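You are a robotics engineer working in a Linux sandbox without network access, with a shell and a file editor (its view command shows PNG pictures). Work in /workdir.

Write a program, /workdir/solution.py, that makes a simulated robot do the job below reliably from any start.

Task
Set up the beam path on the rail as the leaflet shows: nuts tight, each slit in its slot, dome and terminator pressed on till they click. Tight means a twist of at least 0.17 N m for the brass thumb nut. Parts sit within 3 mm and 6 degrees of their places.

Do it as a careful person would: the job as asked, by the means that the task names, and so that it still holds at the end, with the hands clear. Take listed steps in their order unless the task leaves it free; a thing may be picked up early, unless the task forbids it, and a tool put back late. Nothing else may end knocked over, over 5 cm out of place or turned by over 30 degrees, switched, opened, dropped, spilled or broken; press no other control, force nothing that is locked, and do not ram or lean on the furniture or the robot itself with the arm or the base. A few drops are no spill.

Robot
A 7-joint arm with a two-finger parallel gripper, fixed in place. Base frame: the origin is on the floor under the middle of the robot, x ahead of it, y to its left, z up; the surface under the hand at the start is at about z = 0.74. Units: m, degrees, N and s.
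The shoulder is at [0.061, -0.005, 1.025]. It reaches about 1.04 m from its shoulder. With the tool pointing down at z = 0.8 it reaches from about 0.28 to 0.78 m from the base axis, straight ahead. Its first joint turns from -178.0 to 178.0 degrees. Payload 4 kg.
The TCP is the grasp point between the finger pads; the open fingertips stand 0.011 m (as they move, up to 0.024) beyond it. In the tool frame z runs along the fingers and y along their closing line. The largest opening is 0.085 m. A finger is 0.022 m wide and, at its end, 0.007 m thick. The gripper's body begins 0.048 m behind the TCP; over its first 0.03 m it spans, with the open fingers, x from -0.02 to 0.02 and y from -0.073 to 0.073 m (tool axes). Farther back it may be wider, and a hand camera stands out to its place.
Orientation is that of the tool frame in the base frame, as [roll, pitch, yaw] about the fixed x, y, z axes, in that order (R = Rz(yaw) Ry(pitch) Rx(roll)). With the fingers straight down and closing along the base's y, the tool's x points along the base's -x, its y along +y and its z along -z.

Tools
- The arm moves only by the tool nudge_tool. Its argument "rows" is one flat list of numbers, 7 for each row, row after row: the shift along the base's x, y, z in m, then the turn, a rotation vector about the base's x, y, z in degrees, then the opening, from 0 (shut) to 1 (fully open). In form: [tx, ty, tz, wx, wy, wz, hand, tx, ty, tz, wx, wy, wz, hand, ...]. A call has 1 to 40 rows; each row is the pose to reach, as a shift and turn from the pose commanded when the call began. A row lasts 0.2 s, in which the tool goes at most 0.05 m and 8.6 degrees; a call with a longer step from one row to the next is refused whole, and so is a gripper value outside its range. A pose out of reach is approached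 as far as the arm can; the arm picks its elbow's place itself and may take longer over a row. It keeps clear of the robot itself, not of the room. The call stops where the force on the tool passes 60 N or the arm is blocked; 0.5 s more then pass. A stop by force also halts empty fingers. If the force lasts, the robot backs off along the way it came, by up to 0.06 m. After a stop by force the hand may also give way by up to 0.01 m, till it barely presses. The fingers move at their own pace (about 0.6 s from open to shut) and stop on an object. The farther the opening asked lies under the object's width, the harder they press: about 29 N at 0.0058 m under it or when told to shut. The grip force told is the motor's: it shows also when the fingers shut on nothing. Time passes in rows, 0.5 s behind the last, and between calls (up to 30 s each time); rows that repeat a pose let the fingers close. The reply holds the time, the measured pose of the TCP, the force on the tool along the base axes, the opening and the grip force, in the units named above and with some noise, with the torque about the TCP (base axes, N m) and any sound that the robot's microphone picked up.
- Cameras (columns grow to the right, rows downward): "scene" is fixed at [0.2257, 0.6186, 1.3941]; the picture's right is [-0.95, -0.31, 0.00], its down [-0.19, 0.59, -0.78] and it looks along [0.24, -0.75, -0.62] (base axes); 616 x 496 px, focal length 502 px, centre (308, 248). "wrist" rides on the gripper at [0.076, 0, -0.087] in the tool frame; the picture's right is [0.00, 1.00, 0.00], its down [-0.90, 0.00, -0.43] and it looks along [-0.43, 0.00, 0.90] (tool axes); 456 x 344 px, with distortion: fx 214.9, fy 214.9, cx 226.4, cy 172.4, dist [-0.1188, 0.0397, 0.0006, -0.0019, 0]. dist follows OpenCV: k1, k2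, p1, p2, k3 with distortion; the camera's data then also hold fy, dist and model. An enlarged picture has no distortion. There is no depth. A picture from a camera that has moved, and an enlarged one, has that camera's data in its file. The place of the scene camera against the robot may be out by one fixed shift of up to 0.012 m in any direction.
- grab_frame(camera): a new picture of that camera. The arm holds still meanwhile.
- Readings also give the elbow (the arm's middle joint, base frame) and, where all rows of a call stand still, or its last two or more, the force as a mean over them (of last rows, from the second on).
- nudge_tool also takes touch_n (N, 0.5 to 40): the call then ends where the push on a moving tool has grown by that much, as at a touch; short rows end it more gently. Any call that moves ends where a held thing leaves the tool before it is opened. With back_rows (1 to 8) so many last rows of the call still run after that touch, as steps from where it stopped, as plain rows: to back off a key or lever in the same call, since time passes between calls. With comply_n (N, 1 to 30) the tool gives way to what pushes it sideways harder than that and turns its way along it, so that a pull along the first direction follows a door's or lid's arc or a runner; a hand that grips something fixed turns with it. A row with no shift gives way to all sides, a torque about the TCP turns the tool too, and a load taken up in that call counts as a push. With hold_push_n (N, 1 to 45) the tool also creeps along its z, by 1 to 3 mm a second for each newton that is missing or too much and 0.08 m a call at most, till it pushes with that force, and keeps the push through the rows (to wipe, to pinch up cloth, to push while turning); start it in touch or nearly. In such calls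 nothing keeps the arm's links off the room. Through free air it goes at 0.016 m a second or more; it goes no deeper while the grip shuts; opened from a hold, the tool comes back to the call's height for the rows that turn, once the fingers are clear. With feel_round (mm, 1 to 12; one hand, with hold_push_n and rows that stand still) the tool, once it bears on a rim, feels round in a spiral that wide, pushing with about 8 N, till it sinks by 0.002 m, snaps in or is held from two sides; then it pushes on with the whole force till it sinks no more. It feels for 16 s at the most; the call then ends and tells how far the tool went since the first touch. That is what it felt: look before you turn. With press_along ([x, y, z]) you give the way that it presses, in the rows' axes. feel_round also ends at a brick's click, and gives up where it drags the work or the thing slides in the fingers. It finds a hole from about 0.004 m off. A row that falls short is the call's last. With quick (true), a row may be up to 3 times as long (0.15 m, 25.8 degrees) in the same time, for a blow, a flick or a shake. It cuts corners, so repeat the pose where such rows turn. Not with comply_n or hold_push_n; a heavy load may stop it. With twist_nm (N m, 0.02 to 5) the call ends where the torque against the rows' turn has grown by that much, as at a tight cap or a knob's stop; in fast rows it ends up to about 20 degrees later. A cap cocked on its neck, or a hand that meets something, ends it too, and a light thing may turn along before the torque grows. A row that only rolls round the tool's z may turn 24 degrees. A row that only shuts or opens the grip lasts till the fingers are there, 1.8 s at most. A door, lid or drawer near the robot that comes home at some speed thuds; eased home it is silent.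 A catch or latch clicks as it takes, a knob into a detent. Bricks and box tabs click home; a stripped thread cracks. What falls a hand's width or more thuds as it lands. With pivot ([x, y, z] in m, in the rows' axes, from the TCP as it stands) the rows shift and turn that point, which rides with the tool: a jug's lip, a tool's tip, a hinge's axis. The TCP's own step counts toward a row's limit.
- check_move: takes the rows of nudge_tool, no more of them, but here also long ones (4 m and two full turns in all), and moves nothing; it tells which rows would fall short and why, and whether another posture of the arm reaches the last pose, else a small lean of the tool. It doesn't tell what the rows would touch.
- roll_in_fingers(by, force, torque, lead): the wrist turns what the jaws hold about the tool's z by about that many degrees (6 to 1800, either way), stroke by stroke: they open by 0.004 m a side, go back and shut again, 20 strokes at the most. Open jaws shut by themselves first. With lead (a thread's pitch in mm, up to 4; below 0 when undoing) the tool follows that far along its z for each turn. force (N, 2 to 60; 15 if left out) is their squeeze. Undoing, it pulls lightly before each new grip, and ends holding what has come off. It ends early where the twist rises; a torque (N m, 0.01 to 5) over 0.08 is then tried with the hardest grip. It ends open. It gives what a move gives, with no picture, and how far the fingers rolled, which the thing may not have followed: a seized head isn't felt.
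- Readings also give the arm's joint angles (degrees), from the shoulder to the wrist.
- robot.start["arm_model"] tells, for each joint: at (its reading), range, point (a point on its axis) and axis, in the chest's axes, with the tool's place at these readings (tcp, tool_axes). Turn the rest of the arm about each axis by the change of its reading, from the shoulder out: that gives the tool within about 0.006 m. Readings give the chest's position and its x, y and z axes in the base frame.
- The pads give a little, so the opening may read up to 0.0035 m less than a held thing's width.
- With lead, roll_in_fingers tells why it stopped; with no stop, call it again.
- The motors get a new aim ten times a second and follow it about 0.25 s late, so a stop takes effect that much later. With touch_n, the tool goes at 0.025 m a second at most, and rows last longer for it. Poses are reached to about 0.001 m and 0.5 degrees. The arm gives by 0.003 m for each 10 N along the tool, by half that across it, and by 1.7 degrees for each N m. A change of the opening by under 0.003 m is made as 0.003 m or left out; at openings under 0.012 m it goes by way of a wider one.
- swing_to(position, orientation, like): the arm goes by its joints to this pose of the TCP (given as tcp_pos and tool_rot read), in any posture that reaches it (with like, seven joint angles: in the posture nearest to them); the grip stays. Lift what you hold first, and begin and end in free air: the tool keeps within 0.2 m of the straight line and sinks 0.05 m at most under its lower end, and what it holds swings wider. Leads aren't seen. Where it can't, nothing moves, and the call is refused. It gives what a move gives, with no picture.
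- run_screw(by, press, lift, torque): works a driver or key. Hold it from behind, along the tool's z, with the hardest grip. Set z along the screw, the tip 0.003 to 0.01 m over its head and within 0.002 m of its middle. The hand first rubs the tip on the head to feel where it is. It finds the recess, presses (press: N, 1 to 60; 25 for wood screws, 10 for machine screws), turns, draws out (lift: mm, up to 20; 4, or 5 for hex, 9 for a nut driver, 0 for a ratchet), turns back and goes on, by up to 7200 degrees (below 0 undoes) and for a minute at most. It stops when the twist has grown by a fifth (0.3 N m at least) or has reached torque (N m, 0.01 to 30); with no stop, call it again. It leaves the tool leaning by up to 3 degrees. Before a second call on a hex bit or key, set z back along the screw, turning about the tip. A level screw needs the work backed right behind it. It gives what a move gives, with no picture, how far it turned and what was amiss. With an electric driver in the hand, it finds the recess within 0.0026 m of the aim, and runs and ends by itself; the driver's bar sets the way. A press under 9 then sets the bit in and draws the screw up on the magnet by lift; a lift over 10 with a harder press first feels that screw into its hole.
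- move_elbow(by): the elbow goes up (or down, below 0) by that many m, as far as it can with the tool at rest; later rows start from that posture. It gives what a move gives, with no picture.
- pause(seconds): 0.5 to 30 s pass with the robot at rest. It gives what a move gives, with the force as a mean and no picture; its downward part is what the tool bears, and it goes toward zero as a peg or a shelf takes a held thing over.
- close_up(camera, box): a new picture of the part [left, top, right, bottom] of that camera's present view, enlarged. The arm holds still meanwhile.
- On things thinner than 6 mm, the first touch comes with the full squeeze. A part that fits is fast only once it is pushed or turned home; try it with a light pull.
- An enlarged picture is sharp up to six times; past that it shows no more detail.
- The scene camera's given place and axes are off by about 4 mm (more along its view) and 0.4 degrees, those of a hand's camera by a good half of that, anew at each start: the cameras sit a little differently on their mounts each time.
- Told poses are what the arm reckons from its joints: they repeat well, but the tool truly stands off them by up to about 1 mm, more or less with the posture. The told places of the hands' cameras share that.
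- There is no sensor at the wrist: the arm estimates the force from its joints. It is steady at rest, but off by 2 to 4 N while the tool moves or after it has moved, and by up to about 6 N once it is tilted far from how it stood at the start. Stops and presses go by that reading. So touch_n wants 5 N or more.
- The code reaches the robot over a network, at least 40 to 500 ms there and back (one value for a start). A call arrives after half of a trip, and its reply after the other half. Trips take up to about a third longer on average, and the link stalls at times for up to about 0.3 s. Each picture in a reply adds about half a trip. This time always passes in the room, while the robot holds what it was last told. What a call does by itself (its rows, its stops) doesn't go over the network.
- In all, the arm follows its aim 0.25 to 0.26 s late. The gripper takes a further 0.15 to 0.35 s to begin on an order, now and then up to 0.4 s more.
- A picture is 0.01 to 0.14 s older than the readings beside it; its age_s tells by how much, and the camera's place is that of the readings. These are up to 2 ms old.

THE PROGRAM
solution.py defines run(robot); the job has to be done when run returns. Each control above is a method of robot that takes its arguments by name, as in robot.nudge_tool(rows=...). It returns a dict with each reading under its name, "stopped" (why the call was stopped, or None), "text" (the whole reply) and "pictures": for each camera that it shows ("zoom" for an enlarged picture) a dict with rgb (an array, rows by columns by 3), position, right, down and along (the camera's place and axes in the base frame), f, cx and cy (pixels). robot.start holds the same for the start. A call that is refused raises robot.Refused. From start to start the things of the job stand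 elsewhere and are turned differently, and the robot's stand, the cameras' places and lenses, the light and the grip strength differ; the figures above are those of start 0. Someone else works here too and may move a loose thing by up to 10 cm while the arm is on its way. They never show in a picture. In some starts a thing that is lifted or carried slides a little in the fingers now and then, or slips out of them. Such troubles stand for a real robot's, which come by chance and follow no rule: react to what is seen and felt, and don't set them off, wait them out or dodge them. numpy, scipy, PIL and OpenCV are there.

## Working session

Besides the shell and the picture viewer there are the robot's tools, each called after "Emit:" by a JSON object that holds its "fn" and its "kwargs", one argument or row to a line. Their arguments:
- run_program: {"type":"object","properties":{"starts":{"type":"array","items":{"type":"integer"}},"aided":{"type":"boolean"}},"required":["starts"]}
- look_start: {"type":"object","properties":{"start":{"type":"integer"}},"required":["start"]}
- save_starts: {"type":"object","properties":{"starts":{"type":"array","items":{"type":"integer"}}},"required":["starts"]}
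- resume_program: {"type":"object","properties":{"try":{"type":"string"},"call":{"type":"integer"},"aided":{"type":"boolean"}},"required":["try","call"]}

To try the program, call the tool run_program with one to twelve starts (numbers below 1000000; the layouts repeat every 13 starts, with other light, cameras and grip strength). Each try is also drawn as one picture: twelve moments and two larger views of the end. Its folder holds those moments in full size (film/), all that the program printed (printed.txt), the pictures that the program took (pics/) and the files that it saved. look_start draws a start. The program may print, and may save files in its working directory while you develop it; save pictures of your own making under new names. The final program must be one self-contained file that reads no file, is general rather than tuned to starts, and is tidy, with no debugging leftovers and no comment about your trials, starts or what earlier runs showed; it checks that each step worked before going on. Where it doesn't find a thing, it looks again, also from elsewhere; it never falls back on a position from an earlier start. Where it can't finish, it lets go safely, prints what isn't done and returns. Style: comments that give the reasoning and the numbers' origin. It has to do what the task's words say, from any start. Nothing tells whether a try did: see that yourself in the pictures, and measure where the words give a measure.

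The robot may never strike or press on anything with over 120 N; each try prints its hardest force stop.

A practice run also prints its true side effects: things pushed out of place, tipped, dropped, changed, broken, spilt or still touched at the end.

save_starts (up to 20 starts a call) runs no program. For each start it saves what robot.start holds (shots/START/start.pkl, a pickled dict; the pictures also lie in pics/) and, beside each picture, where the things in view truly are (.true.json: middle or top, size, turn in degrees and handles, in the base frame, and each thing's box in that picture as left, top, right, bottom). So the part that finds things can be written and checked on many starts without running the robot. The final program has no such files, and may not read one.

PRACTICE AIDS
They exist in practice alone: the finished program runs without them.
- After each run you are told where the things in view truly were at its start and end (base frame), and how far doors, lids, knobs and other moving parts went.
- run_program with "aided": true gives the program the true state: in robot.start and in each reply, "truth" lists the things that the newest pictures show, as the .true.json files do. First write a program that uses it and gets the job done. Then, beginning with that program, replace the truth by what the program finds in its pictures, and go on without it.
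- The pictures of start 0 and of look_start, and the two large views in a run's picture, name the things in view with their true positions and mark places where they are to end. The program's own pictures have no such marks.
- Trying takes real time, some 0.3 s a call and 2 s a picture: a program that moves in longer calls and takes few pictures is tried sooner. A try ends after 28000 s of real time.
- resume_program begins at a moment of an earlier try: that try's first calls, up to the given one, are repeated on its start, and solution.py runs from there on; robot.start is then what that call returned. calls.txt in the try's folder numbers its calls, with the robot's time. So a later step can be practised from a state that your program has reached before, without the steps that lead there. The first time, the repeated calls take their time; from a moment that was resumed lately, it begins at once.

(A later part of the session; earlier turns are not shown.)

Emit:
{"fn": "run_program", "kwargs": {
  "starts": [50,51,58,60]
}}

```text
start 50: the program ran to its end; ended at 1727 s after 623 calls; force stops 0; side effects: none; picture: runs/033_start50/film.png
truly, at the start (base frame, m): alignment rail middle [0.521, -0.165, 0.788], turned -95.0 degrees; silver slit holder middle [0.399, 0.229, 0.772], turned -90.0 degrees; sample stage middle [0.408, 0.126, 0.762], turned -90.0 degrees; teal slit holder middle [0.549, 0.229, 0.772], turned -90.0 degrees; strip detector middle [0.549, 0.125, 0.783], turned -90.0 degrees; brass scatter screen middle [0.492, 0.177, 0.774], turned -90.0 degrees; orange foil cassette middle [0.557, -0.46, 0.763], turned 146.0 degrees; red divergence slit middle [0.483, -0.54, 0.774], turned -90.0 degrees; yellow beam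 mask middle [0.455, -0.604, 0.77], turned -152.0 degrees; blue guard slit middle [0.483, -0.46, 0.774], turned -90.0 degrees; green receiving slit middle [0.387, -0.615, 0.771], turned 27.0 degrees; white beta filter middle [0.558, -0.529, 0.763], turned 146.0 degrees; purple attenuator middle [0.428, -0.435, 0.771], turned -88.0 degrees; orange foil cassette middle [0.52, -0.526, 0.763], turned 176.0 degrees; pink powder mount middle [0.391, -0.356, 0.747], turned -95.0 degrees; brass thumb nut middle [0.302, -0.411, 0.749], turned 0.0 degrees
truly, at the end (base frame, m): alignment rail middle [0.521, -0.166, 0.788], turned -95.0 degrees; silver slit holder middle [0.533, -0.063, 0.784], turned -95.0 degrees; sample stage middle [0.534, -0.161, 0.774], turned -95.0 degrees; teal slit holder middle [0.516, -0.257, 0.784], turned -95.0 degrees; strip detector middle [0.508, -0.349, 0.795], turned -95.0 degrees; brass scatter screen middle [0.558, -0.163, 0.794], turned -95.0 degrees; orange foil cassette middle [0.551, -0.031, 0.803], turned -95.0 degrees; red divergence slit middle [0.549, -0.056, 0.803], turned -95.0 degrees; yellow beam mask middle [0.547, -0.08, 0.803], turned -96.0 degrees; blue guard slit middle [0.545, -0.103, 0.803], turned -95.0 degrees; green receiving slit middle [0.535, -0.22, 0.803], turned -95.0 degrees; white beta filter middle [0.532, -0.243, 0.803], turned 85.0 degrees; purple attenuator middle [0.531, -0.267, 0.803], turned -95.0 degrees; orange foil cassette middle [0.528, -0.292, 0.803], turned 85.0 degrees; pink powder mount middle [0.539, -0.161, 0.791], turned -143.0 degrees; brass thumb nut middle [0.473, -0.253, 0.775], turned 77.0 degrees
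Trying again: the stage part is not as it was.
Trying again: the nut part slipped out of the fingers.
The beam path is set up.

start 51: the program ran to its end; ended at 1902 s after 640 calls; force stops 0; side effects: none; picture: runs/033_start51/film.png
truly, at the start (base frame, m): alignment rail middle [0.429, -0.159, 0.788], turned -86.0 degrees; silver slit holder middle [0.338, 0.215, 0.772], turned -91.0 degrees; sample stage middle [0.345, 0.112, 0.762], turned -91.0 degrees; teal slit holder middle [0.488, 0.213, 0.772], turned -91.0 degrees; strip detector middle [0.486, 0.109, 0.783], turned -91.0 degrees; brass scatter screen middle [0.43, 0.162, 0.774], turned -91.0 degrees; orange foil cassette middle [0.497, -0.484, 0.748], turned 173.0 degrees; red divergence slit middle [0.509, -0.43, 0.744], turned -45.0 degrees; yellow beam mask middle [0.336, -0.616, 0.771], turned 12.0 degrees; blue guard slit middle [0.521, -0.551, 0.763], turned 63.0 degrees; green receiving slit middle [0.402, -0.614, 0.771], turned -37.0 degrees; white beta filter middle [0.405, -0.521, 0.771], turned 174.0 degrees; purple attenuator middle [0.537, -0.488, 0.744], turned -91.0 degrees; orange foil cassette middle [0.483, -0.457, 0.763], turned -80.0 degrees; pink powder mount middle [0.324, -0.444, 0.755], turned 15.0 degrees; brass thumb nut middle [0.271, -0.445, 0.755], turned 90.0 degrees
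truly, at the end (base frame, m): alignment rail middle [0.429, -0.159, 0.788], turned -86.0 degrees; silver slit holder middle [0.425, -0.056, 0.784], turned -86.0 degrees; sample stage middle [0.44, -0.153, 0.774], turned -86.0 degrees; teal slit holder middle [0.438, -0.25, 0.784], turned -86.0 degrees; strip detector middle [0.444, -0.342, 0.795], turned -86.0 degrees; brass scatter screen middle [0.465, -0.152, 0.794], turned -86.0 degrees; orange foil cassette middle [0.455, -0.283, 0.803], turned -86.0 degrees; red divergence slit middle [0.439, -0.047, 0.803], turned 94.0 degrees; yellow beam mask middle [0.441, -0.07, 0.803], turned -86.0 degrees; blue guard slit middle [0.443, -0.094, 0.803], turned 94.0 degrees; green receiving slit middle [0.451, -0.21, 0.803], turned -86.0 degrees; white beta filter middle [0.452, -0.234, 0.803], turned 94.0 degrees; purple attenuator middle [0.454, -0.258, 0.803], turned -86.0 degrees; orange foil cassette middle [0.437, -0.022, 0.803], turned -86.0 degrees; pink powder mount middle [0.446, -0.153, 0.791], turned 99.0 degrees; brass thumb nut middle [0.381, -0.06, 0.775], turned -119.0 degrees
Trying again: the green part slipped out of the fingers.
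The beam path is set up.

start 58: the program ran to its end; ended at 1874 s after 651 calls; force stops 0; side effects: none; picture: runs/033_start58/film.png
truly, at the start (base frame, m): alignment rail middle [0.554, -0.159, 0.788], turned -88.0 degrees; silver slit holder middle [0.43, 0.21, 0.772], turned -90.0 degrees; sample stage middle [0.439, -0.03, 0.754], turned -3.0 degrees; teal slit holder middle [0.58, 0.21, 0.772], turned -90.0 degrees; strip detector middle [0.58, 0.106, 0.783], turned -90.0 degrees; brass scatter screen middle [0.523, 0.158, 0.774], turned -90.0 degrees; orange foil cassette middle [0.61, -0.475, 0.763], turned -19.0 degrees; red divergence slit middle [0.533, -0.54, 0.774], turned -90.0 degrees; yellow beam mask middle [0.396, -0.555, 0.771], turned 155.0 degrees; blue guard slit middle [0.533, -0.46, 0.774], turned -90.0 degrees; green receiving slit middle [0.543, -0.603, 0.771], turned 89.0 degrees; white beta filter middle [0.619, -0.524, 0.763], turned -154.0 degrees; purple attenuator middle [0.479, -0.375, 0.744], turned -79.0 degrees; orange foil cassette middle [0.582, -0.541, 0.763], turned -17.0 degrees; pink powder mount middle [0.42, -0.465, 0.755], turned -90.0 degrees; brass thumb nut middle [0.342, -0.427, 0.755], turned -76.0 degrees
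truly, at the end (base frame, m): alignment rail middle [0.554, -0.159, 0.788], turned -88.0 degrees; silver slit holder middle [0.554, -0.056, 0.784], turned -88.0 degrees; sample stage middle [0.566, -0.153, 0.774], turned -88.0 degrees; teal slit holder middle [0.561, -0.25, 0.784], turned -88.0 degrees; strip detector middle [0.564, -0.342, 0.795], turned -88.0 degrees; brass scatter screen middle [0.591, -0.152, 0.794], turned -88.0 degrees; orange foil cassette middle [0.568, -0.021, 0.803], turned -88.0 degrees; red divergence slit middle [0.568, -0.047, 0.803], turned -88.0 degrees; yellow beam mask middle [0.569, -0.07, 0.803], turned 92.0 degrees; blue guard slit middle [0.57, -0.094, 0.803], turned -88.0 degrees; green receiving slit middle [0.575, -0.21, 0.803], turned 92.0 degrees; white beta filter middle [0.575, -0.235, 0.803], turned -88.0 degrees; purple attenuator middle [0.576, -0.258, 0.803], turned 92.0 degrees; orange foil cassette middle [0.577, -0.283, 0.803], turned -88.0 degrees; pink powder mount middle [0.572, -0.153, 0.791], turned -3.0 degrees; brass thumb nut middle [0.51, -0.058, 0.775], turned -124.0 degrees
Trying again: the white part slipped out of the fingers.
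Trying again: the fingers did not close properly on the purple part.
The beam path is set up.

start 60: the program ran to its end; ended at 1797 s after 617 calls; force stops 0; side effects: none; picture: runs/033_start60/film.png
truly, at the start (base frame, m): alignment rail middle [0.677, -0.108, 0.788], turned -89.0 degrees; silver slit holder middle [0.524, 0.276, 0.772], turned -90.0 degrees; sample stage middle [0.533, 0.173, 0.762], turned -90.0 degrees; teal slit holder middle [0.674, 0.275, 0.772], turned -90.0 degrees; strip detector middle [0.674, 0.171, 0.783], turned -90.0 degrees; brass scatter screen middle [0.617, 0.224, 0.774], turned -90.0 degrees; orange foil cassette middle [0.579, -0.337, 0.755], turned 156.0 degrees; red divergence slit middle [0.638, -0.372, 0.771], turned 87.0 degrees; yellow beam mask middle [0.496, -0.527, 0.771], turned -100.0 degrees; blue guard slit middle [0.743, -0.442, 0.763], turned 71.0 degrees; green receiving slit middle [0.591, -0.601, 0.744], turned -90.0 degrees; white beta filter middle [0.709, -0.45, 0.763], turned 179.0 degrees; purple attenuator middle [0.672, -0.498, 0.763], turned 167.0 degrees; orange foil cassette middle [0.577, -0.45, 0.774], turned -90.0 degrees; pink powder mount middle [0.52, -0.415, 0.755], turned -90.0 degrees; brass thumb nut middle [0.454, -0.378, 0.755], turned 90.0 degrees
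truly, at the end (base frame, m): alignment rail middle [0.677, -0.108, 0.788], turned -89.0 degrees; silver slit holder middle [0.679, -0.006, 0.784], turned -89.0 degrees; sample stage middle [0.689, -0.103, 0.774], turned -90.0 degrees; teal slit holder middle [0.681, -0.2, 0.784], turned -89.0 degrees; strip detector middle [0.682, -0.292, 0.795], turned -89.0 degrees; brass scatter screen middle [0.714, -0.102, 0.794], turned -90.0 degrees; orange foil cassette middle [0.697, -0.234, 0.803], turned -89.0 degrees; red divergence slit middle [0.694, 0.003, 0.803], turned 91.0 degrees; yellow beam mask middle [0.694, -0.02, 0.803], turned -89.0 degrees; blue guard slit middle [0.694, -0.044, 0.803], turned 90.0 degrees; green receiving slit middle [0.696, -0.161, 0.803], turned -89.0 degrees; white beta filter middle [0.697, -0.185, 0.803], turned 90.0 degrees; purple attenuator middle [0.697, -0.209, 0.803], turned 91.0 degrees; orange foil cassette middle [0.694, 0.028, 0.803], turned -90.0 degrees; pink powder mount middle [0.694, -0.103, 0.791], turned -29.0 degrees; brass thumb nut middle [0.638, -0.2, 0.775], turned 150.0 degrees
Trying again: the fingers did not close properly on the terminator part.
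Trying again: the fingers did not close properly on the terminator part.
The beam path is set up.
```

View /workdir/runs/033_start60/film.png

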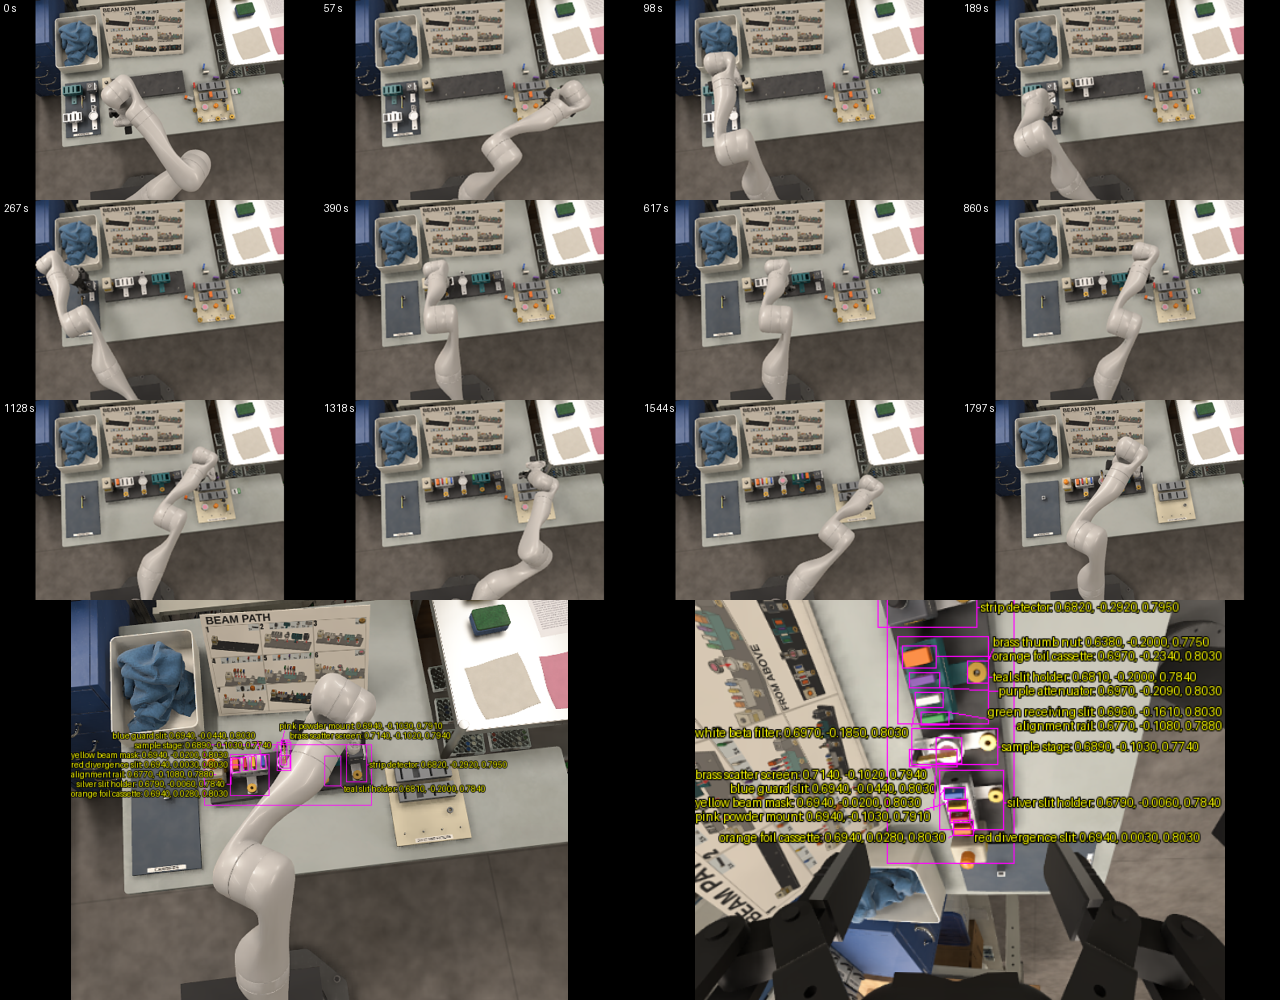

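```bash
cd /workdir && grep -n -i "terminator" runs/033_start60/log.txt | cut -c1-220 | tail -40; for s in 50 51 58 60; do grep -i -h "click\|torque\|twist" runs/033_start$s/log.txt | cut -c1-160 | tail -12; tail -1 runs/033_start$s/log.txt; done
```

```text
577:[553 2515s]     outline terminator [0.99  0.132 0.04 ] 0.189 0.189 [ 0.673 -0.604  0.752]
578:[553 2515s]     outline terminator [-0.064 -0.04  -0.997] 0.18 0.18 [ 0.699 -0.601  0.775]
579:[553 2517s]     leaning terminator 0.189 0.189 [ 0.69  -0.604  0.754] [-0.012 -0.005  1.   ]
580:[553 2518s]     leaning terminator 0.232 0 [ 0.71  -0.636  0.748] [ 0.996 -0.083 -0.018]
581:[553 2519s]     leaning terminator 0.264 0.264 [ 0.643 -0.451  0.76 ] [ 0.997  0.074 -0.013]
582:[553 2521s]     leaning terminator 0.192 0.192 [ 0.677 -0.543  0.748] [ 0.987 -0.159  0.037]
583:[553 2521s]     outline terminator [-0.996 -0.075 -0.043] 0.268 0.268 [ 0.643 -0.451  0.76 ]
584:[553 2521s]     outline terminator [-1.    -0.001  0.028] 0.445 0.445 [ 0.547 -0.516  0.754]
585:[553 2521s]   candidates [('terminator', 0.45)]
586:[553 2524s]   candidates [('terminator', 0.47), ('terminator', 0.44), ('terminator', 0.44), ('terminator', 0.45), ('terminator', 0.43), ('terminator', 0.45)]
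587:[553 2524s] found terminator 0.453 [ 0.547 -0.516  0.755] tilt 88
588:[553 2526s] take terminator cost 13.6 lean in part 90 lean 2 tip [ 3.  -4.  12.9] 25.8 37.8
589:[556 2540s] confirm terminator was 0.453 now 0.479 moved [-0.9 -0.5  0. ] 1.24
593:[561 2547s] TROUBLE the fingers did not close properly on the terminator part
594:[561 2547s] STATE terminator
595:[561 2547s] hunt terminator [ 0.546 -0.517  0.755]
596:[578 2567s]   candidates [('terminator', 0.47), ('terminator', 0.12), ('terminator', 0.17), ('terminator', 0.19), ('terminator', 0.29), ('terminator', 0.16)]
597:[578 2567s]     outline terminator [0.021 0.013 1.   ] 0 0 [ 0.644 -0.447  0.751]
598:[578 2568s]     outline terminator [ 0.992  0.126 -0.011] 0.214 0.214 [ 0.721 -0.537  0.747]
599:[578 2569s]     outline terminator [-0.029 -0.075 -0.997] 0.179 0.179 [ 0.465 -0.467  0.751]
600:[578 2570s]     leaning terminator 0.252 0.252 [ 0.716 -0.538  0.748] [ 0.892  0.452 -0.028]
601:[578 2571s]     leaning terminator 0.465 0.465 [ 0.467 -0.459  0.755] [ 0.994 -0.11   0.016]
602:[578 2572s]     leaning terminator 0.14 0.14 [ 0.676 -0.541  0.752] [-0.034  0.034  0.999]
603:[578 2574s]     leaning terminator 0.183 0.145 [ 0.614 -0.329  0.764] [ 0.515 -0.361  0.778]
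604:[578 2574s]     outline terminator [-0.994  0.105  0.017] 0.473 0.473 [ 0.467 -0.459  0.755]
605:[578 2574s]     outline terminator [-1.     0.002  0.014] 0.00135 0.00135 [ 0.546 -0.516  0.755]
606:[578 2574s]   candidates [('terminator', 0.47)]
607:[578 2576s]   candidates [('terminator', 0.47), ('terminator', 0.12), ('terminator', 0.17), ('terminator', 0.19), ('terminator', 0.29), ('terminator', 0.16)]
608:[578 2576s] found terminator 0.469 [ 0.467 -0.459  0.755] tilt 89
609:[578 2576s] take terminator cost 10.9 lean in part 60 lean 32 tip [-3.3 -0.9 10.8] 15.2 21.2
610:[580 2585s] confirm terminator was 0.469 now 0.444 moved [-1.2 -0.6 -0. ] 0.639
614:[584 2590s]   held terminator support 0.68 0.68  change in tool [ 0.4 -0.2 -0. ] [ 0.1 -0.3 -0.1]
616:[588 2603s]   held terminator support 0.76 0.76  change in tool [0.3 0.1 0.1] [-0.   0.2  0. ]
618:[591 2606s]   held terminator support 0.68 0.69  change in tool [ 0.1 -0.7  0.2] [ 0.2  0.1 -0.2]
625:[599 2642s] confirm terminator was 0.43 now 0.53 moved [-0.2 -0.4 -0.5] 0.564
627:[599 2642s]     sits? terminator [-0.2 -0.4 -0.5] 0.56
628:[599 2642s]     sits? terminator [-0.2 -0.4 -0.5] 0.56
629:[599 2642s]     sits? terminator [-0.2 -0.4 -0.5] 0.56
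677:[615 2667s] confirm terminator was 0.43 now 0.64 moved [0.2 0.8 0.3] 0.806
679:[615 2667s]     sits? terminator [ 0.1  0.4 -0.2] 0.341
[231 906s]   roll 2319  ; fingers rolled: 1.0 ; strokes: 2 ; stopped: the twist at the wrist rose to the torque asked for -67.8
[271 1250s]   roll 2441  ; fingers rolled: 0.0 ; strokes: 2 ; stopped: the twist at the wrist rose to the torque asked for -75.3
[306 1558s]   roll 2293  ; fingers rolled: 2.0 ; strokes: 2 ; stopped: the twist at the wrist rose to the torque asked for -66.8
[378 1967s]   roll 2190  ; fingers rolled: 8.0 ; strokes: 2 ; stopped: the twist at the wrist rose to the torque asked for 4.1
[623 2530s] END 678 MB 195 s cpu
[176 813s]   roll 2441  ; fingers rolled: 2.0 ; strokes: 2 ; stopped: the twist at the wrist rose to the torque asked for -68.1
[211 1139s]   roll 2145  ; fingers rolled: 1.0 ; strokes: 2 ; stopped: the twist at the wrist rose to the torque asked for -74.5
[246 1436s]   roll 2293  ; fingers rolled: 1.0 ; strokes: 2 ; stopped: the twist at the wrist rose to the torque asked for -72.2
[286 1830s]   roll 2262  ; fingers rolled: 1.0 ; strokes: 2 ; stopped: the twist at the wrist rose to the torque asked for 1.6
[640 2754s] END 648 MB 204 s cpu
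[167 682s]   roll 2145  ; fingers rolled: 1.0 ; strokes: 2 ; stopped: the twist at the wrist rose to the torque asked for -69.1
[204 1045s]   roll 2293  ; fingers rolled: 2.0 ; strokes: 2 ; stopped: the twist at the wrist rose to the torque asked for -72.8
[240 1364s]   roll 2293  ; fingers rolled: 0.0 ; strokes: 2 ; stopped: the twist at the wrist rose to the torque asked for -75.2
[293 1804s]   roll 2247  ; fingers rolled: 7.0 ; strokes: 2 ; stopped: the twist at the wrist rose to the torque asked for 0.297
[651 2676s] END 622 MB 203 s cpu
[170 829s]   roll 2314  ; fingers rolled: 2.0 ; strokes: 2 ; stopped: the twist at the wrist rose to the torque asked for -2.7
[206 1141s]   roll 2145  ; fingers rolled: 1.0 ; strokes: 2 ; stopped: the twist at the wrist rose to the torque asked for -63.5
[246 1457s]   roll 2308  ; fingers rolled: 0.0 ; strokes: 2 ; stopped: the twist at the wrist rose to the torque asked for -65
[288 1864s]   roll 2279  ; fingers rolled: 2.0 ; strokes: 2 ; stopped: the twist at the wrist rose to the torque asked for -48.4
[617 2672s] END 734 MB 268 s cpu
```

```bash
cd /workdir && sed -n '586,630p' runs/033_start60/log.txt | cut -c1-200; grep -n TROUBLE runs/033_start*/log.txt | cut -c1-160; for s in 50 51 58 60; do grep -c -i "click" runs/033_start$s/calls.log; done; ls runs/033_start60 | head -30
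```

```text
[553 2524s]   candidates [('terminator', 0.47), ('terminator', 0.44), ('terminator', 0.44), ('terminator', 0.45), ('terminator', 0.43), ('terminator', 0.45)]
[553 2524s] found terminator 0.453 [ 0.547 -0.516  0.755] tilt 88
[553 2526s] take terminator cost 13.6 lean in part 90 lean 2 tip [ 3.  -4.  12.9] 25.8 37.8
[556 2540s] confirm terminator was 0.453 now 0.479 moved [-0.9 -0.5  0. ] 1.24
[556 2540s]   edges 0.737 106
[558 2544s]   at grasp: touched False [ 0.4  0.1 -0.2] 0.331 joints [-46.   70.6   1.5  34.   -0.1  74.7  46.4] force [0.  0.3 0.1]
[559 2545s]   width 0 of 25.8 force [1.  0.4 0.3]
[561 2547s] TROUBLE the fingers did not close properly on the terminator part
[561 2547s] STATE terminator
[561 2547s] hunt terminator [ 0.546 -0.517  0.755]
[578 2567s]   candidates [('terminator', 0.47), ('terminator', 0.12), ('terminator', 0.17), ('terminator', 0.19), ('terminator', 0.29), ('terminator', 0.16)]
[578 2567s]     outline terminator [0.021 0.013 1.   ] 0 0 [ 0.644 -0.447  0.751]
[578 2568s]     outline terminator [ 0.992  0.126 -0.011] 0.214 0.214 [ 0.721 -0.537  0.747]
[578 2569s]     outline terminator [-0.029 -0.075 -0.997] 0.179 0.179 [ 0.465 -0.467  0.751]
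[578 2570s]     leaning terminator 0.252 0.252 [ 0.716 -0.538  0.748] [ 0.892  0.452 -0.028]
[578 2571s]     leaning terminator 0.465 0.465 [ 0.467 -0.459  0.755] [ 0.994 -0.11   0.016]
[578 2572s]     leaning terminator 0.14 0.14 [ 0.676 -0.541  0.752] [-0.034  0.034  0.999]
[578 2574s]     leaning terminator 0.183 0.145 [ 0.614 -0.329  0.764] [ 0.515 -0.361  0.778]
[578 2574s]     outline terminator [-0.994  0.105  0.017] 0.473 0.473 [ 0.467 -0.459  0.755]
[578 2574s]     outline terminator [-1.     0.002  0.014] 0.00135 0.00135 [ 0.546 -0.516  0.755]
[578 2574s]   candidates [('terminator', 0.47)]
[578 2576s]   candidates [('terminator', 0.47), ('terminator', 0.12), ('terminator', 0.17), ('terminator', 0.19), ('terminator', 0.29), ('terminator', 0.16)]
[578 2576s] found terminator 0.469 [ 0.467 -0.459  0.755] tilt 89
[578 2576s] take terminator cost 10.9 lean in part 60 lean 32 tip [-3.3 -0.9 10.8] 15.2 21.2
[580 2585s] confirm terminator was 0.469 now 0.444 moved [-1.2 -0.6 -0. ] 0.639
[580 2585s]   edges 0.743 113
[582 2588s]   at grasp: touched False [ 0.8  0.1 -0.2] 0.251 joints [-60.6  67.4   9.6  50.9 -38.4  81.4 -22.3] force [ 0.2  0.2 -0.2]
[583 2589s]   width 14.3 of 15.2 force [ 0.3  0.  -0.1]
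[584 2590s]   held terminator support 0.68 0.68  change in tool [ 0.4 -0.2 -0. ] [ 0.1 -0.3 -0.1]
[587 2602s]   elbow 0.024 [-51.7  67.1  -6.7  52.9 -56.   76.6 116.7]
[588 2603s]   held terminator support 0.76 0.76  change in tool [0.3 0.1 0.1] [-0.   0.2  0. ]
[589 2604s] rail support 0.631 moved [-0.2 -0.1  0.3] 0.0422
[591 2606s]   held terminator support 0.68 0.69  change in tool [ 0.1 -0.7  0.2] [ 0.2  0.1 -0.2]
[592 2607s] rail support 0.656 moved [-0.2  0.   0. ] 0.0362
[593 2609s]   lined up [0.3 0.1 8.4] joints [-51.8  69.3  -7.   52.8 -55.8  75.2 118.8] force [-0.7  1.1 -0.5]
[594 2615s]   touched True off seat [0.  0.1 0.9] force [-1.   1.4  1.1] 
[595 2625s]   pressed 16  0.825
[596 2638s]   pressed 24 snap 0.823
[599 2642s] rail support 0.595 moved [-0.6  0.2 -0. ] 0.121
[599 2642s] confirm terminator was 0.43 now 0.53 moved [-0.2 -0.4 -0.5] 0.564
[599 2642s]   edges 0.782 111
[599 2642s]     sits? terminator [-0.2 -0.4 -0.5] 0.56
[599 2642s]     sits? terminator [-0.2 -0.4 -0.5] 0.56
[599 2642s]     sits? terminator [-0.2 -0.4 -0.5] 0.56
[611 2657s]   elbow 0.0162 [-10.3  37.2  27.6  58.1 -30.3  85.4 -65.9]
runs/033_start50/log.txt:109:[83 341s] TROUBLE the stage part is not as it was
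runs/033_start50/log.txt:189:[165 521s] TROUBLE the nut part slipped out of the fingers
runs/033_start51/log.txt:401:[387 2073s] TROUBLE the green part slipped out of the fingers
runs/033_start58/log.txt:405:[397 2046s] TROUBLE the white part slipped out of the fingers
runs/033_start58/log.txt:461:[469 2241s] TROUBLE the fingers did not close properly on the purple part
runs/033_start60/log.txt:572:[536 2495s] TROUBLE the fingers did not close properly on the terminator part
runs/033_start60/log.txt:593:[561 2547s] TROUBLE the fingers did not close properly on the terminator part
0
0
0
0
calls.log
calls.pkl
calls.txt
film
film.png
keep.pkl
log.txt
o061_01_found.jpg
o061_02_found.jpg
o061_03_found.jpg
o061_04_found.jpg
o061_05_found.jpg
o061_06_found.jpg
o061_07_found.jpg
o061_08_found.jpg
o061_09_found.jpg
o061_10_found.jpg
o061_11_found.jpg
o061_12_found.jpg
o061_13_found.jpg
o061_14_found.jpg
o061_15_found.jpg
o061_16_found.jpg
o061_17_found.jpg
o061_18_found.jpg
o061_19_found.jpg
o061_20_found.jpg
o065_21_confirm.jpg
o069_22_held.jpg
o072_23_held.jpg
```

```bash
cd /workdir && sed -n '1,260p' dev/src/h_job.py
```

```text
# ------------------------------------------------------------------ the job

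CLICKING = ("dome", "terminator")
# A nut seats after 6.1 turns of 1 mm, and the pads then slip on it at about 0.3 N m. The torque that it is
# tested with lies over the 0.17 N m asked for, and under what a weak grip can still pass on.
NUT_WIDTH, NUT_PITCH, NUT_DEGREES, NUT_TORQUE = 24.8, 1.0, 2250, 0.2


class Seat:
    """Where a part belongs: a place (mm) on its host, how far above that it first can touch, and how far
    short of it the part may be let go."""

    def __init__(self, kind, host, place, entry, shorts=(0,)):
        self.kind, self.host, self.T = kind, host, pose(np.multiply(place, MM))
        self.entry, self.shorts = entry * MM, shorts
        self.part, self.fast = None, False      # fast: screwed tight, or clicked home

    def __str__(self):
        return f"the {self.kind} part on the {self.host}"


def seats():
    """The leaflet's steps 2 to 7, in its order."""
    slots = [("silver", x) for x in SLOTS] + [("teal", -x) for x in SLOTS[::-1]]
    colours = "orange", "red", "yellow", "blue", "green", "white", "purple", "orange"
    return ([Seat(kind, "rail", (x, 0, 0), 16.6) for kind, x in STATIONS.items()]
            + [Seat("nut", kind, (0, STUD_Y, FOOT), 8.6) for kind in STATIONS]
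            + [Seat(colour, host, (x, 0, 20.4), 27.6, (0, 3, 6, 10, 14)) for colour, (host, x) in zip(colours, slots)]
            + [Seat("powder", "stage", (0, 0, 24.6), 4.4, (0, 1.5)), Seat("dome", "rail", (LAMP_X, 0, 70.5), 15.5),
               Seat("screen", "stage", (0, SOCKET_Y, 10), 17, (0, 2, 5, 8)), Seat("terminator", "detector", (0, 0, 64.5), 5.5)])


class Job:
    def __init__(self, robot):
        self.arm = Arm(robot)
        self.bench, self.seats = Bench(self.arm), seats()
        self.eyes, self.rail_lost = self.bench.eyes, False
        self.dead_ends = []                     # parts posed as they could not go straight to their seats, or did not stay
        self.doubted = []                       # the places where a last look before a grasp did not bear a part out

    # -- seats

    def host(self, seat):
        """The mounted carrier that a seat lies in, if any. The studs belong to the rail."""
        return next((t for t in self.bench.mounted if t.name == seat.host and seat.kind != "nut"), None)

    def seat_pose(self, seat):
        host = self.host(seat)
        return (host.T if host else self.bench.rail.T @ pose((STATIONS.get(seat.host, 0) * MM, 0, 0))) @ seat.T

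    def nearest_pose(self, seat, T):
        """Of the poses in which a part may sit in a seat, the one nearest to T."""
        goal = self.seat_pose(seat)
        if SHAPES[seat.kind].round:
            return pose(goal[:3, 3], rotation_between(T[:3, 2], goal[:3, 2]) @ T[:3, :3])
        return min(goal @ symmetries(seat.kind), key=lambda other: apart(other, T)[1])

    def sits(self, seat, part, raised=0.0):
        """Whether a part is in its seat, or up to so far above it, within what the task allows."""
        goal = self.nearest_pose(seat, part.T)
        x, y, z = apply(part.T, part.shape.centre) - apply(goal, part.shape.centre)
        log("    sits?", seat.kind, mm([x, y, z]), apart(goal, part.T)[1]) if math.hypot(x, y) < 0.01 else None  # dev
        return part.name == seat.kind and math.hypot(x, y) < 2.6 * MM and abs(z) < 2.6 * MM + raised and apart(goal, part.T)[1] < 6

    def resting_in(self, seat):
        """The loose part that lies in a seat, or on it waiting to be fastened."""
        raised = seat.entry if seat.kind == "nut" else 2 * MM if seat.kind in CLICKING else 0
        return next((t for t in self.bench.loose if t.name == seat.kind and self.sits(seat, t, raised)), None)

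    # -- choosing

    def plan_for(self, seat, part, around):
        """How to take a part so that it can go into a seat at once, or None. A nut is turned by the wrist's own axis."""
        return plan_taking(part, self.seat_pose(seat) @ symmetries(seat.kind), around, seat.shorts, straight=seat.kind == "nut")

    def parking(self, thing):
        """Poses in which a part can be set down on bare bench, and the cost of taking it on from each to its seat."""
        seat = min((s for s in self.seats if s.kind == thing.name), key=lambda s: s.part is not None)
        around, copies, goals, costs = Surroundings(self.bench, thing), symmetries(thing.name), [], []
        tried = np.reshape([t.T @ copies for t in self.dead_ends if t.name == thing.name], (-1, len(copies), 4, 4))
        for spot in itertools.islice(self.bench.free_spots(thing.centre), 2):
            for part, tipping in parked(thing, spot):
                onward = tipping and self.plan_for(seat, part, around)
                same_face = np.sum((tried[..., 2, :3] @ part.T[2, :3]).max(1) > 0.96)
                same_turn = np.sum(np.sum(tried[..., :3, :3] * part.T[:3, :3], (2, 3)).max(1) > 1 + 2 * math.cos(math.radians(40)))
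                if onward:                  # a slit on its 4 mm edge may topple
                    cost = onward.cost + 6 * (tipping < 5 and not thing.shape.round) + 8 * max(same_face - 1, 0)
                else:                       # more grasps will follow: best it lies steadily, more upright, and in a new way
                    cost = 20 + 4 * (tipping < 20) + 4 * (not tipping) + 3 * (1 - part.T[2, 2]) + 4 * same_face + 20 * same_turn
                goals += list(part.T @ copies)
                costs += [cost] * len(copies)
        return {"goals": np.array(goals), "shorts": (0, 1.5, 4), "goal_costs": np.array(costs)}

    def choose(self, seat):
        """What to take next for a seat and how, and whether it can go there at once. What has fallen on the rail comes first."""
        bench = self.bench
        for thing in bench.loose:
            level_roll(thing)
        waiting = [self.resting_in(other) for other in self.seats]
        strays, own = [t for t in bench.loose if bench.on_rail(t) and t not in waiting], [t for t in bench.loose if t.name == seat.kind]
        choice = (strays and self.choose_among(seat, strays)) or (own != strays and self.choose_among(seat, own))
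        if not choice:
            bench.phantoms += bench.reconsider(own[0], SURE)
            any(self.drag(t) for t in bench.loose if t.name == seat.kind)
            raise Trouble(f"there is no way to take the {seat.kind} part")
        return choice

    def choose_among(self, seat, parts):
        """One of some parts that can go straight to a seat; else one to be set down for a better grasp, or a neighbour in the way."""
        bench = self.bench
        free = [t for t in parts if not lying_on(t, bench.loose)]
        plans = [(t, self.plan_for(seat, t, Surroundings(bench, t))) for t in free if t.name == seat.kind]
        plans = [(thing, plan, True) for thing, plan in plans if plan]
        if plans:
            return min(plans, key=lambda choice: choice[1].cost + 3 * (choice[0].likeness < SURE))
        gaps = {t: min(t.distance(apply(part.T, part.shape.probes)).min() for part in parts) for t in bench.loose if t not in parts}
        neighbours = sorted((t for t in gaps if gaps[t] < 0.025), key=lambda t: (bool(lying_on(t, bench.loose)), gaps[t]))
        parking = functools.cache(self.parking)
        # In a corner the hand may have to come in skewed or to graze its sides, and in a heap to nudge a neighbour aside.
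        for least, least_firm, skew in ((1, 0.6, 0), (1, 0.6, 12), (-1.5, 0.6, 0), (-4, 0.6, 0), (-4, 0.6, 12), (-4, 0.6, 22),
                                        (-4, -0.8, 0), (-4, -0.8, 12), (-4, -0.8, 32)):
            for thing in free + neighbours + [t for t in parts if t not in free]:
                around = Surroundings(bench, thing, least, least_firm)
                plans = [plan_taking(thing, around=around, skew=s, **parking(thing)) for s in {skew, -skew}]
                if any(plans):
                    self.dead_ends.append(thing.at(thing.T))
                    return thing, min(filter(None, plans), key=lambda plan: plan.cost), False
        return None

    # -- taking

    def grasp(self, thing, plan):
        """Look at a part once more from just above, and close the fingers on it."""
        arm, bench, before = self.arm, self.bench, thing.T
        log("take", thing.name, "cost", plan.cost, "lean in part", round(angle_between(plan.grasp[:3, 2], -UP)), "lean", round(angle_between((thing.T @ plan.grasp)[:3, 2], -UP)), "tip", mm(backed(plan.grasp, -fingertip(plan.width) * MM)[:3, 3]), plan.width, plan.opening)  # dev
        bench.failed_grasps.append(thing.T @ plan.grasp)        # till it has proved itself
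        arm.travel(backed(thing.T @ plan.grasp, 0.055), bench.room(), plan.opening)
        found_again = any(np.linalg.norm(thing.centre - place) < 2 * MM for place in self.doubted)
        if not bench.confirm(thing, [self.eyes.close(thing.centre, 3.2 * thing.shape.radius + 0.02)]) and not found_again:
            self.doubted.append(thing.centre)
            bench.forget(thing)
            raise Trouble(f"the {thing.name} part is not as it was")
        if np.linalg.norm(thing.centre - thing.at(before).centre) > 3 * MM or apart(before, thing.T)[1] > 7:
            bench.inspect(thing)
            raise Trouble(f"the {thing.name} part has shifted")
        grasp = thing.T @ plan.grasp
        bench.forget(thing)
        arm.line(backed(grasp, 0.045))
        touched = arm.feel(grasp, step=2 * MM)
        log("  at grasp: touched", touched, mm(arm.tool[:3, 3] - grasp[:3, 3]), apart(arm.tool, grasp)[1], "joints", arm.joints, "force", arm.force)  # dev
        if touched and apart(arm.tool, grasp)[0] > 2 * MM:
            self.back_out(plan.opening, f"the fingers met something on their way to the {thing.name} part")
        held = thing.at(plan.skew @ inverse(arm.tool) @ thing.T)
        arm.fingers(0)
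        log("  width", arm.opening, "of", plan.width, "force", arm.force)  # dev
        if not plan.width - 2.5 < arm.opening < plan.width + 1.5:
            bench.phantoms.append(thing)
            self.back_out(max(plan.opening, arm.opening + 6), f"the fingers did not close properly on the {thing.name} part")
        arm.held, arm.grip = held, arm.opening
        held.likeness = self.fit_held()
        bench.failed_grasps.pop()

    def drag(self, thing):
        """Draw a part out into the open under the fingertips, which grip it better than the bench does. Tells whether there was a way."""
        arm, plan = self.arm, plan_dragging(thing, self.bench)
        log("drag", thing.name, plan and (plan[0][:3, 3], angle_between(plan[0][:3, 2], -UP), plan[1]))  # dev
        if plan:
            tool, way = plan
            arm.travel(backed(tool, 0.03), self.bench.room(), 0)
            self.bench.forget(thing)
            if arm.feel(backed(tool, -0.008), 6):
                arm.follow(leg(arm.aim, shifted(arm.aim, way), 0.004, 2, eased=False), hold_push_n=8)
                log("  dragged", arm.tool[:3, 3], arm.force, arm.stopped)  # dev
            arm.withdraw(0.05 * UP)
        return bool(plan)

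    def back_out(self, opening, why):
        self.arm.held = None
        self.arm.fingers(opening)
        self.arm.withdraw(-0.055 * self.arm.aim[:3, 2])
        raise Trouble(why)

    def take(self, thing, plan):
        self.grasp(thing, plan)
        grasp = self.arm.aim
        if self.arm.feel(shifted(grasp, 0.022 * UP), 15, 3 * MM):       # the heaviest part weighs under 5 N
            self.bench.failed_grasps.append(grasp)
            self.bench.phantoms.append(thing)
            self.arm.feel(grasp)
            self.back_out(plan.opening, f"the {thing.name} part is caught")

    def fit_held(self):
        """Measure how the part lies in the fingers; gives the share of its edges that bear this out. The pads square
        it up, but it can slide and swing between them, which shows in the edges that lie level in the picture."""
        arm, stayed, slid = self.arm, self.arm.load, self.arm.load
        view = self.eyes.close(stayed.centre, 2.2 * stayed.shape.radius + 0.02)
        pads, others = backed(arm.tool, -0.016), neighbours_of(stayed, self.bench.things())
        fit([Tether(stayed, (1, 0.8, 1), (1, 1.5, 1.5), pads)], [view], (1.0, 0.6, 0.4), others, most=300)
        refit(Tether(slid, (2, 0.7, 2), (0.8, 5, 1.2), pads), [view], others, 300)
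        supports = {load: edge_support(load, [view], others, 0.4 * MM, view.T[:3, 1])[0] for load in (stayed, slid)}
        load = slid if supports[slid] > supports[stayed] + 0.07 else stayed        # one picture leaves some play along its rays
        log("  held", load.name, "support %.2f %.2f" % tuple(supports.values()), "SLID" * (load is slid), "change in tool", mm((load.centre - arm.load.centre) @ arm.tool[:3, :3]), Rotation.from_matrix(arm.tool[:3, :3].T @ load.T[:3, :3] @ arm.held.T[:3, :3].T).as_rotvec(degrees=True).round(1))  # dev
        snap("held %s %.2f" % (load.name, supports[load]), view, [load], others); keep("held", view, arm.tool, arm.held, load, others, arm.opening)  # dev
        arm.held.T = inverse(arm.tool) @ load.T
        return supports[load]

    # -- putting

    def over(self, goal, rise):
        """The tool pose that holds the part so far above a goal."""
        return shifted(goal @ inverse(self.arm.held.T), rise * UP)

    def release(self):
        """From here on the held part counts as lying where it is."""
        part, self.arm.held = self.arm.load, None
        part.likeness = SURE
        self.bench.loose.append(part)
        return part

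    def let_go(self, opening):
        part = self.release()
        self.arm.fingers(opening)
        self.arm.withdraw(0.05 * UP)
        return part

    def park(self, doubtful=False):
        """Set the held part down on bare bench. If its pose is in doubt, work that out anew."""
        arm, bench = self.arm, self.bench
        plan = plan_putting(arm.held, arm.grip, around=Surroundings(bench, arm.load), **self.parking(arm.load))
        if plan is None:                    # as it is held it rests in no known way, so it may topple
            lowest = min(apply(body.T, body.shape.corners)[:, 2].min() for body in (arm.load, arm.hand))
            plan = Putting(shifted(arm.load.T, next(bench.free_spots(arm.load.centre)) - np.r_[arm.load.centre[:2], lowest]), arm.grip + 10, 0)
        arm.travel(self.over(plan.goal, 0.025), bench.room())
        arm.feel(self.over(plan.goal, plan.short or -2.5 * MM), 6, 1.2 * MM)
        log("  parked at", mm(arm.load.T[:3, 3] - plan.goal[:3, 3]), arm.force)  # dev
        part = self.let_go(plan.opening)
        part.T = plan.goal
        if doubtful or not bench.confirm(part, [self.eyes.close(part.centre, 3.2 * part.shape.radius + 0.02)]):
            self.dead_ends.append(part.at(part.T))
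            bench.inspect(part)

    def look_at_seat(self, seat, width):
        """Measure the held part and its seat afresh; gives the pose that the part is to take."""
        arm, bench, host = self.arm, self.bench, self.host(seat)
        if self.fit_held() < 0.55 * arm.held.likeness:
            raise Trouble(f"the {seat.kind} part has slid too far in the fingers")
        view = self.eyes.close((arm.load.T + shifted(self.seat_pose(seat), seat.entry * UP))[:3, 3] / 2, width)
        if not bench.refit_rail([view], [arm.load]):
            self.rail_lost = True
            raise Trouble("the rail is not where it was")
        if host:                            # a carrier has a millimetre of play on its stud and pin
            fit([Tether(host, (0.4, 0.4, 0.1), (0.1, 0.1, 0.4))], [view], (0.7, 0.45), bench.things() + [arm.load])
        snap("over", view, [arm.load, bench.rail] + bench.mounted)  # dev
        return self.nearest_pose(seat, arm.load.T)

    def insert(self, seat):
        """Bring the held part over its seat, line it up by pictures, and lower it till it is in.
        Gives the opening to leave it with."""
        arm, bench = self.arm, self.bench
```

```bash
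cd /workdir && sed -n '260,520p' dev/src/h_job.py
```

```text
        arm, bench = self.arm, self.bench

        def lowered():
            """A touch higher up than the part may be let go is a touch on the seat's rim. A nut only goes on the stud's tip."""
            touched = arm.feel(self.over(goal, plan.short or -0.007), 8, 1.2 * MM)
            if not touched and not plan.short:
                self.rail_lost = True
                raise Trouble(f"nothing was felt where the {seat.kind} part should have come to rest")
            log("  touched", touched, "off seat", mm((arm.load.T - goal)[:3, 3] @ bench.rail.T[:3, :3]), "force", arm.force, arm.heard)  # dev
            return not touched or (arm.load.T - goal)[2, 3] < (0.0105 if seat.kind == "nut" else max(plan.short + 0.004, seat.shorts[-1] * MM))

        # The hand is drawn half a millimetre too large, and that room may be used up if the part lies off the plan.
        plan = next(filter(None, (plan_putting(arm.held, arm.grip, self.seat_pose(seat) @ symmetries(seat.kind),
                                               Surroundings(bench, arm.load, 0, least), seat.shorts) for least in (0.3, -0.4))), None)
        if plan is None:
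            raise Trouble(f"the {seat.kind} part can't be put in as it is held")
        # The first look is from above the tube's lamp, the highest thing on the rail, in case the rail was moved.
        high = self.over(plan.goal, max(bench.rail.T[2, 3] + 0.1 - plan.goal[2, 3], seat.entry + 0.02))
        arm.travel(high if np.isfinite(strain(high, 165)) else self.over(plan.goal, 0.055), bench.room())
        goal = self.look_at_seat(seat, 0.22)
        for _ in range(2):
            arm.line(self.over(goal, seat.entry + 0.008))
            goal = self.look_at_seat(seat, 2.4 * arm.held.shape.radius + 0.06)
            arm.line(self.over(goal, seat.entry + 0.003))
            log("  lined up", mm((arm.load.T - goal)[:3, 3] @ bench.rail.T[:3, :3]), "joints", arm.joints, "force", arm.force)  # dev
            if lowered():
                return plan.opening
            arm.feel_round()
            log("  felt round", arm.text.split("]]")[-1].replace("\n", " ; "))  # dev
            if lowered():
                return plan.opening
            arm.withdraw((self.over(goal, seat.entry + 0.008) - arm.tool)[2, 3] * UP)
        raise Trouble(f"the {seat.kind} part does not go in")

    # -- fastening

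    def screw_down(self, seat):
        """Run the held nut down its stud in strokes, tighten it and leave it. Tells whether it got tight."""
        arm, start = self.arm, self.arm.aim
        seated, room = self.over(self.nearest_pose(seat, arm.load.T), 0), self.bench.room()
        height, opening = max((start - seated)[2, 3], 0), NUT_WIDTH + 7

        def reach(way):
            """How far the hand may roll: next to the detector its knuckles leave some 55 degrees in all."""
            for angle in range(5, 80, 5):
                tool = seated @ flat_pose(0, 0, 0, way * angle)
                if min(room.gap(hand_at(tool, w), MM) for w in (NUT_WIDTH, opening)) < MM or np.isinf(strain(tool, 160)):
                    return way * (angle - 5)
            return way * 75

        def rolled(first, last):
            """Rows from one angle to another, both included, as deep as the nut has got. More than 12 degrees a row
            would outrun the last joint, and the arm would then swing its elbow and stray from the stud."""
            tool = shifted(start, -min(turned / 360 * NUT_PITCH * MM, height) * UP)
            return [tool @ flat_pose(0, 0, 0, a) for a in np.linspace(first, last, math.ceil(abs(last - first) / 12) + 1)]

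        def strokes(first, count):
            """Turn the nut on, open, go back and shut again."""
            forth, back = rolled(first, high), rolled(high, low)
            arm.follow((forth + back[:1] + back + back[-1:]) * count, ([0] * (len(forth) + 1) + [opening] * len(back) + [0]) * count)
            log("  turned", turned, "width", arm.opening, "force", arm.force, arm.stopped)  # dev
            if arm.stopped or abs(arm.opening - NUT_WIDTH) > 2:
                self.bench.forget(nut)
                self.back_out(opening, "the nut did not take the thread")
            return count * max(high - first - 2, 0)         # the pads lose 2 degrees in taking up the load

        low, high = reach(-1), reach(1)
        log("  sector", low, high, "height", mm(height))  # dev
        if high - low < 20:
            raise Trouble("there is no room to turn the nut")
        nut, turned, tight = self.release(), 0, False
        to_go = min(NUT_DEGREES, height / (NUT_PITCH * MM) * 360)
        per_call = 20 // (len(rolled(low, high)) + 1)       # a call takes 40 rows
        turned += strokes(0, 1)
        while not tight and turned < to_go + 900:
            turned += strokes(low, int(np.clip(math.ceil((to_go - turned) / (high - low)), 1, per_call)))
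            if turned >= to_go:
                # The twist reading wanders as the wrist turns, so only a stop that comes at once counts.
                reply = arm.call("roll_in_fingers", by=20, lead=NUT_PITCH, torque=NUT_TORQUE)
                log("  roll", turned, arm.text.split("]]")[-1].replace("\n", " ; "), heading((inverse(start) @ arm.tool)[:3, 0]))  # dev
                arm.aim, arm.asked = arm.tool, arm.opening
                tight = "torque" in (arm.stopped or "") and reply.get("fingers rolled", 0) < 9
                if not tight:
                    arm.move(leg(arm.aim, rolled(low, low)[0], 0.01, 8, eased=False))
                    arm.fingers(0)
        arm.withdraw(0.05 * UP)
        return nut, tight

    def press_held(self):
        """Press the held part on till it clicks, with no more than the pads can pass on (some 28 N)."""
        for newtons in (16, 24):
            if "snap" not in self.arm.heard:
                self.arm.feel(shifted(self.arm.aim, -0.02 * UP), newtons, 1 * MM)
                log("  pressed", newtons, self.arm.heard, self.arm.load.T[2, 3])  # dev
        return "snap" in self.arm.heard

    def press_on_top(self, part):
        """Press a part home with the shut fingertips, as hard as the stiffest push fits need (45 N)."""
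        arm, room = self.arm, self.bench.room(part)
        top = part.centre + (part.shape.high - part.shape.centre)[2] * UP
        tools = np.array([pose(top + fingertip(0) * MM * UP, leaning((0, 0, 0), yaw)) for yaw in range(0, 360, 15)])
        best = cheapest(lambda tool: (0 if room.gap(hand_at(tool, 0), 0.005) >= 0.005 else np.inf, None), tools, strain(tools))
        if best is None:
            raise Trouble(f"the top of the {part.name} part is out of reach")
        arm.travel(backed(tools[best[1]], 0.03), self.bench.room(), 0)
        if not arm.feel(backed(tools[best[1]], -0.008), 6):
            arm.withdraw(0.05 * UP)
            self.bench.forget(part)
            raise Trouble(f"the {part.name} part was not felt")
        for newtons in (30, 45):
            if "snap" not in arm.heard:
                arm.follow([arm.aim] * 12, hold_push_n=newtons)
                log("  pressed on top", newtons, arm.force, arm.heard, arm.stopped)  # dev
        arm.withdraw(0.06 * UP)

    # -- the steps

    def check(self, seat, part):
        """Look whether a part that was let go sits in its seat; if one picture leaves a doubt, from all sides."""
        bench = self.bench
        part.T = self.nearest_pose(seat, part.T)
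        view = self.eyes.close(part.centre, 2.4 * part.shape.radius + 0.06)
        bench.refit_rail([view])
        part.T = goal = self.nearest_pose(seat, part.T)
        if not (bench.confirm(part, [view], (0.7, 0.7, 1.5)) and self.sits(seat, part, -0.6 * MM)):
            part.T = goal
            bench.inspect(part, anew=False)

    def adopt(self, seat):
        """Count the part that sits in a seat as mounted, if it is as fast as it has to be."""
        part = self.resting_in(seat)
        if part and self.sits(seat, part) and (seat.fast or seat.kind not in ("nut",) + CLICKING):
            self.bench.loose.remove(part)
            self.bench.mounted.append(part)
            seat.part = part

    def work_on(self, seat):
        """One go at a seat: it gets the part in, or fastens it, or moves something aside, or finds the part."""
        arm, bench = self.arm, self.bench
        if arm.held:
            self.park(doubtful=True)
        if self.rail_lost:
            bench.find_rail()
            self.rail_lost = False
        if all(t.name != seat.kind for t in bench.loose) and not bench.hunt(seat.kind):
            raise Stuck(f"the {seat.kind} part is nowhere to be seen")
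        bench.catch_up()
        self.adopt(seat)
        if seat.part or all(t.name != seat.kind for t in bench.loose):
            return
        part, arm.heard = self.resting_in(seat), ""
        if part is None:
            thing, plan, direct = self.choose(seat)
            self.take(thing, plan)
            if not direct:
                return self.park()
            opening, seat.fast = self.insert(seat), False
            if seat.kind in CLICKING:
                seat.fast = self.press_held()
            if seat.kind != "nut":
                part = self.let_go(opening)
        elif seat.kind == "nut":
            plan = self.plan_for(seat, part, Surroundings(bench, part))
            if plan is None:
                raise Trouble("the nut on its stud can't be reached")
            self.grasp(part, plan)
        else:
            self.press_on_top(part)
            seat.fast = True
        if seat.kind == "nut":
            part, seat.fast = self.screw_down(seat)
        self.check(seat, part)

    def fill(self, seat):
        self.dead_ends.clear()
        for _ in range(20):
            self.adopt(seat)
            if seat.part:
                return
            save_state(self, seat.kind) if not self.arm.held else None  # dev
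            try:
                self.work_on(seat)
            except Trouble as trouble:
                print(f"Trying again: {trouble}.")
                log("TROUBLE", trouble)  # dev
                if isinstance(trouble, Slipped):
                    self.bench.forget(trouble.load)
        self.adopt(seat)
        if seat.part is None:
            raise Stuck(f"{seat} could not be mounted")

    def review(self):
        """Look the whole rail over. What later work has put out of its seat counts as loose again."""
        bench = self.bench
        views = bench.scan(bench.rail.centre, 0.2, [apply(bench.rail.T, (x, -0.015, 0.04)) for x in (-0.14, -0.03, 0.08, 0.17)])
        bench.refit_rail(views)
        for seat in self.seats[len(STATIONS):]:         # the carriers are held by their nuts
            part = seat.part
            if not (bench.confirm(part, closest_views(views, part.centre, part.shape.radius)) and self.sits(seat, part)):
                log("REVIEW doubts", seat)  # dev
                bench.mounted.remove(part)
                bench.loose.append(part)
                seat.part = None
                bench.inspect(part, anew=False)
                self.adopt(seat)

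    def do(self):
        for tries_left in (2, 1, 0):
            try:
                self.bench.survey()
                break
            except Trouble as trouble:
                if not tries_left:
                    raise Stuck(trouble) from None
        for _ in range(3):
            for seat in self.seats:
                self.fill(seat)
            self.review()
            if all(seat.part for seat in self.seats):
                return

    def stand_clear(self):
        """Put down whatever is held, at worst on what lies right under it, and lift the open hand away."""
        arm = self.arm
        for _ in range(2):
            with contextlib.suppress(Trouble):
                if arm.held:
                    self.park()
        if arm.held:
            if not arm.feel(shifted(arm.aim, (TABLE - arm.aim[2, 3]) * UP), 6):
                raise Stuck(f"there is nowhere to put the {arm.held.name} part down")
            self.let_go(arm.grip + 10)
        arm.withdraw(max(TABLE + 0.22 - arm.tool[2, 3], 0.01) * UP)
        arm.fingers(WIDE_OPEN)


def run(robot):
    job = Job(robot)
    for stage in (job.do, job.stand_clear):
        try:
            stage()
        except (Trouble, Stuck) as reason:
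            print(f"Stopped: {reason}.")
    for seat in job.seats:
        if seat.part is None:
            print(f"Not done: {seat}.")
    if all(seat.part for seat in job.seats):
        print("The beam path is set up.")
```

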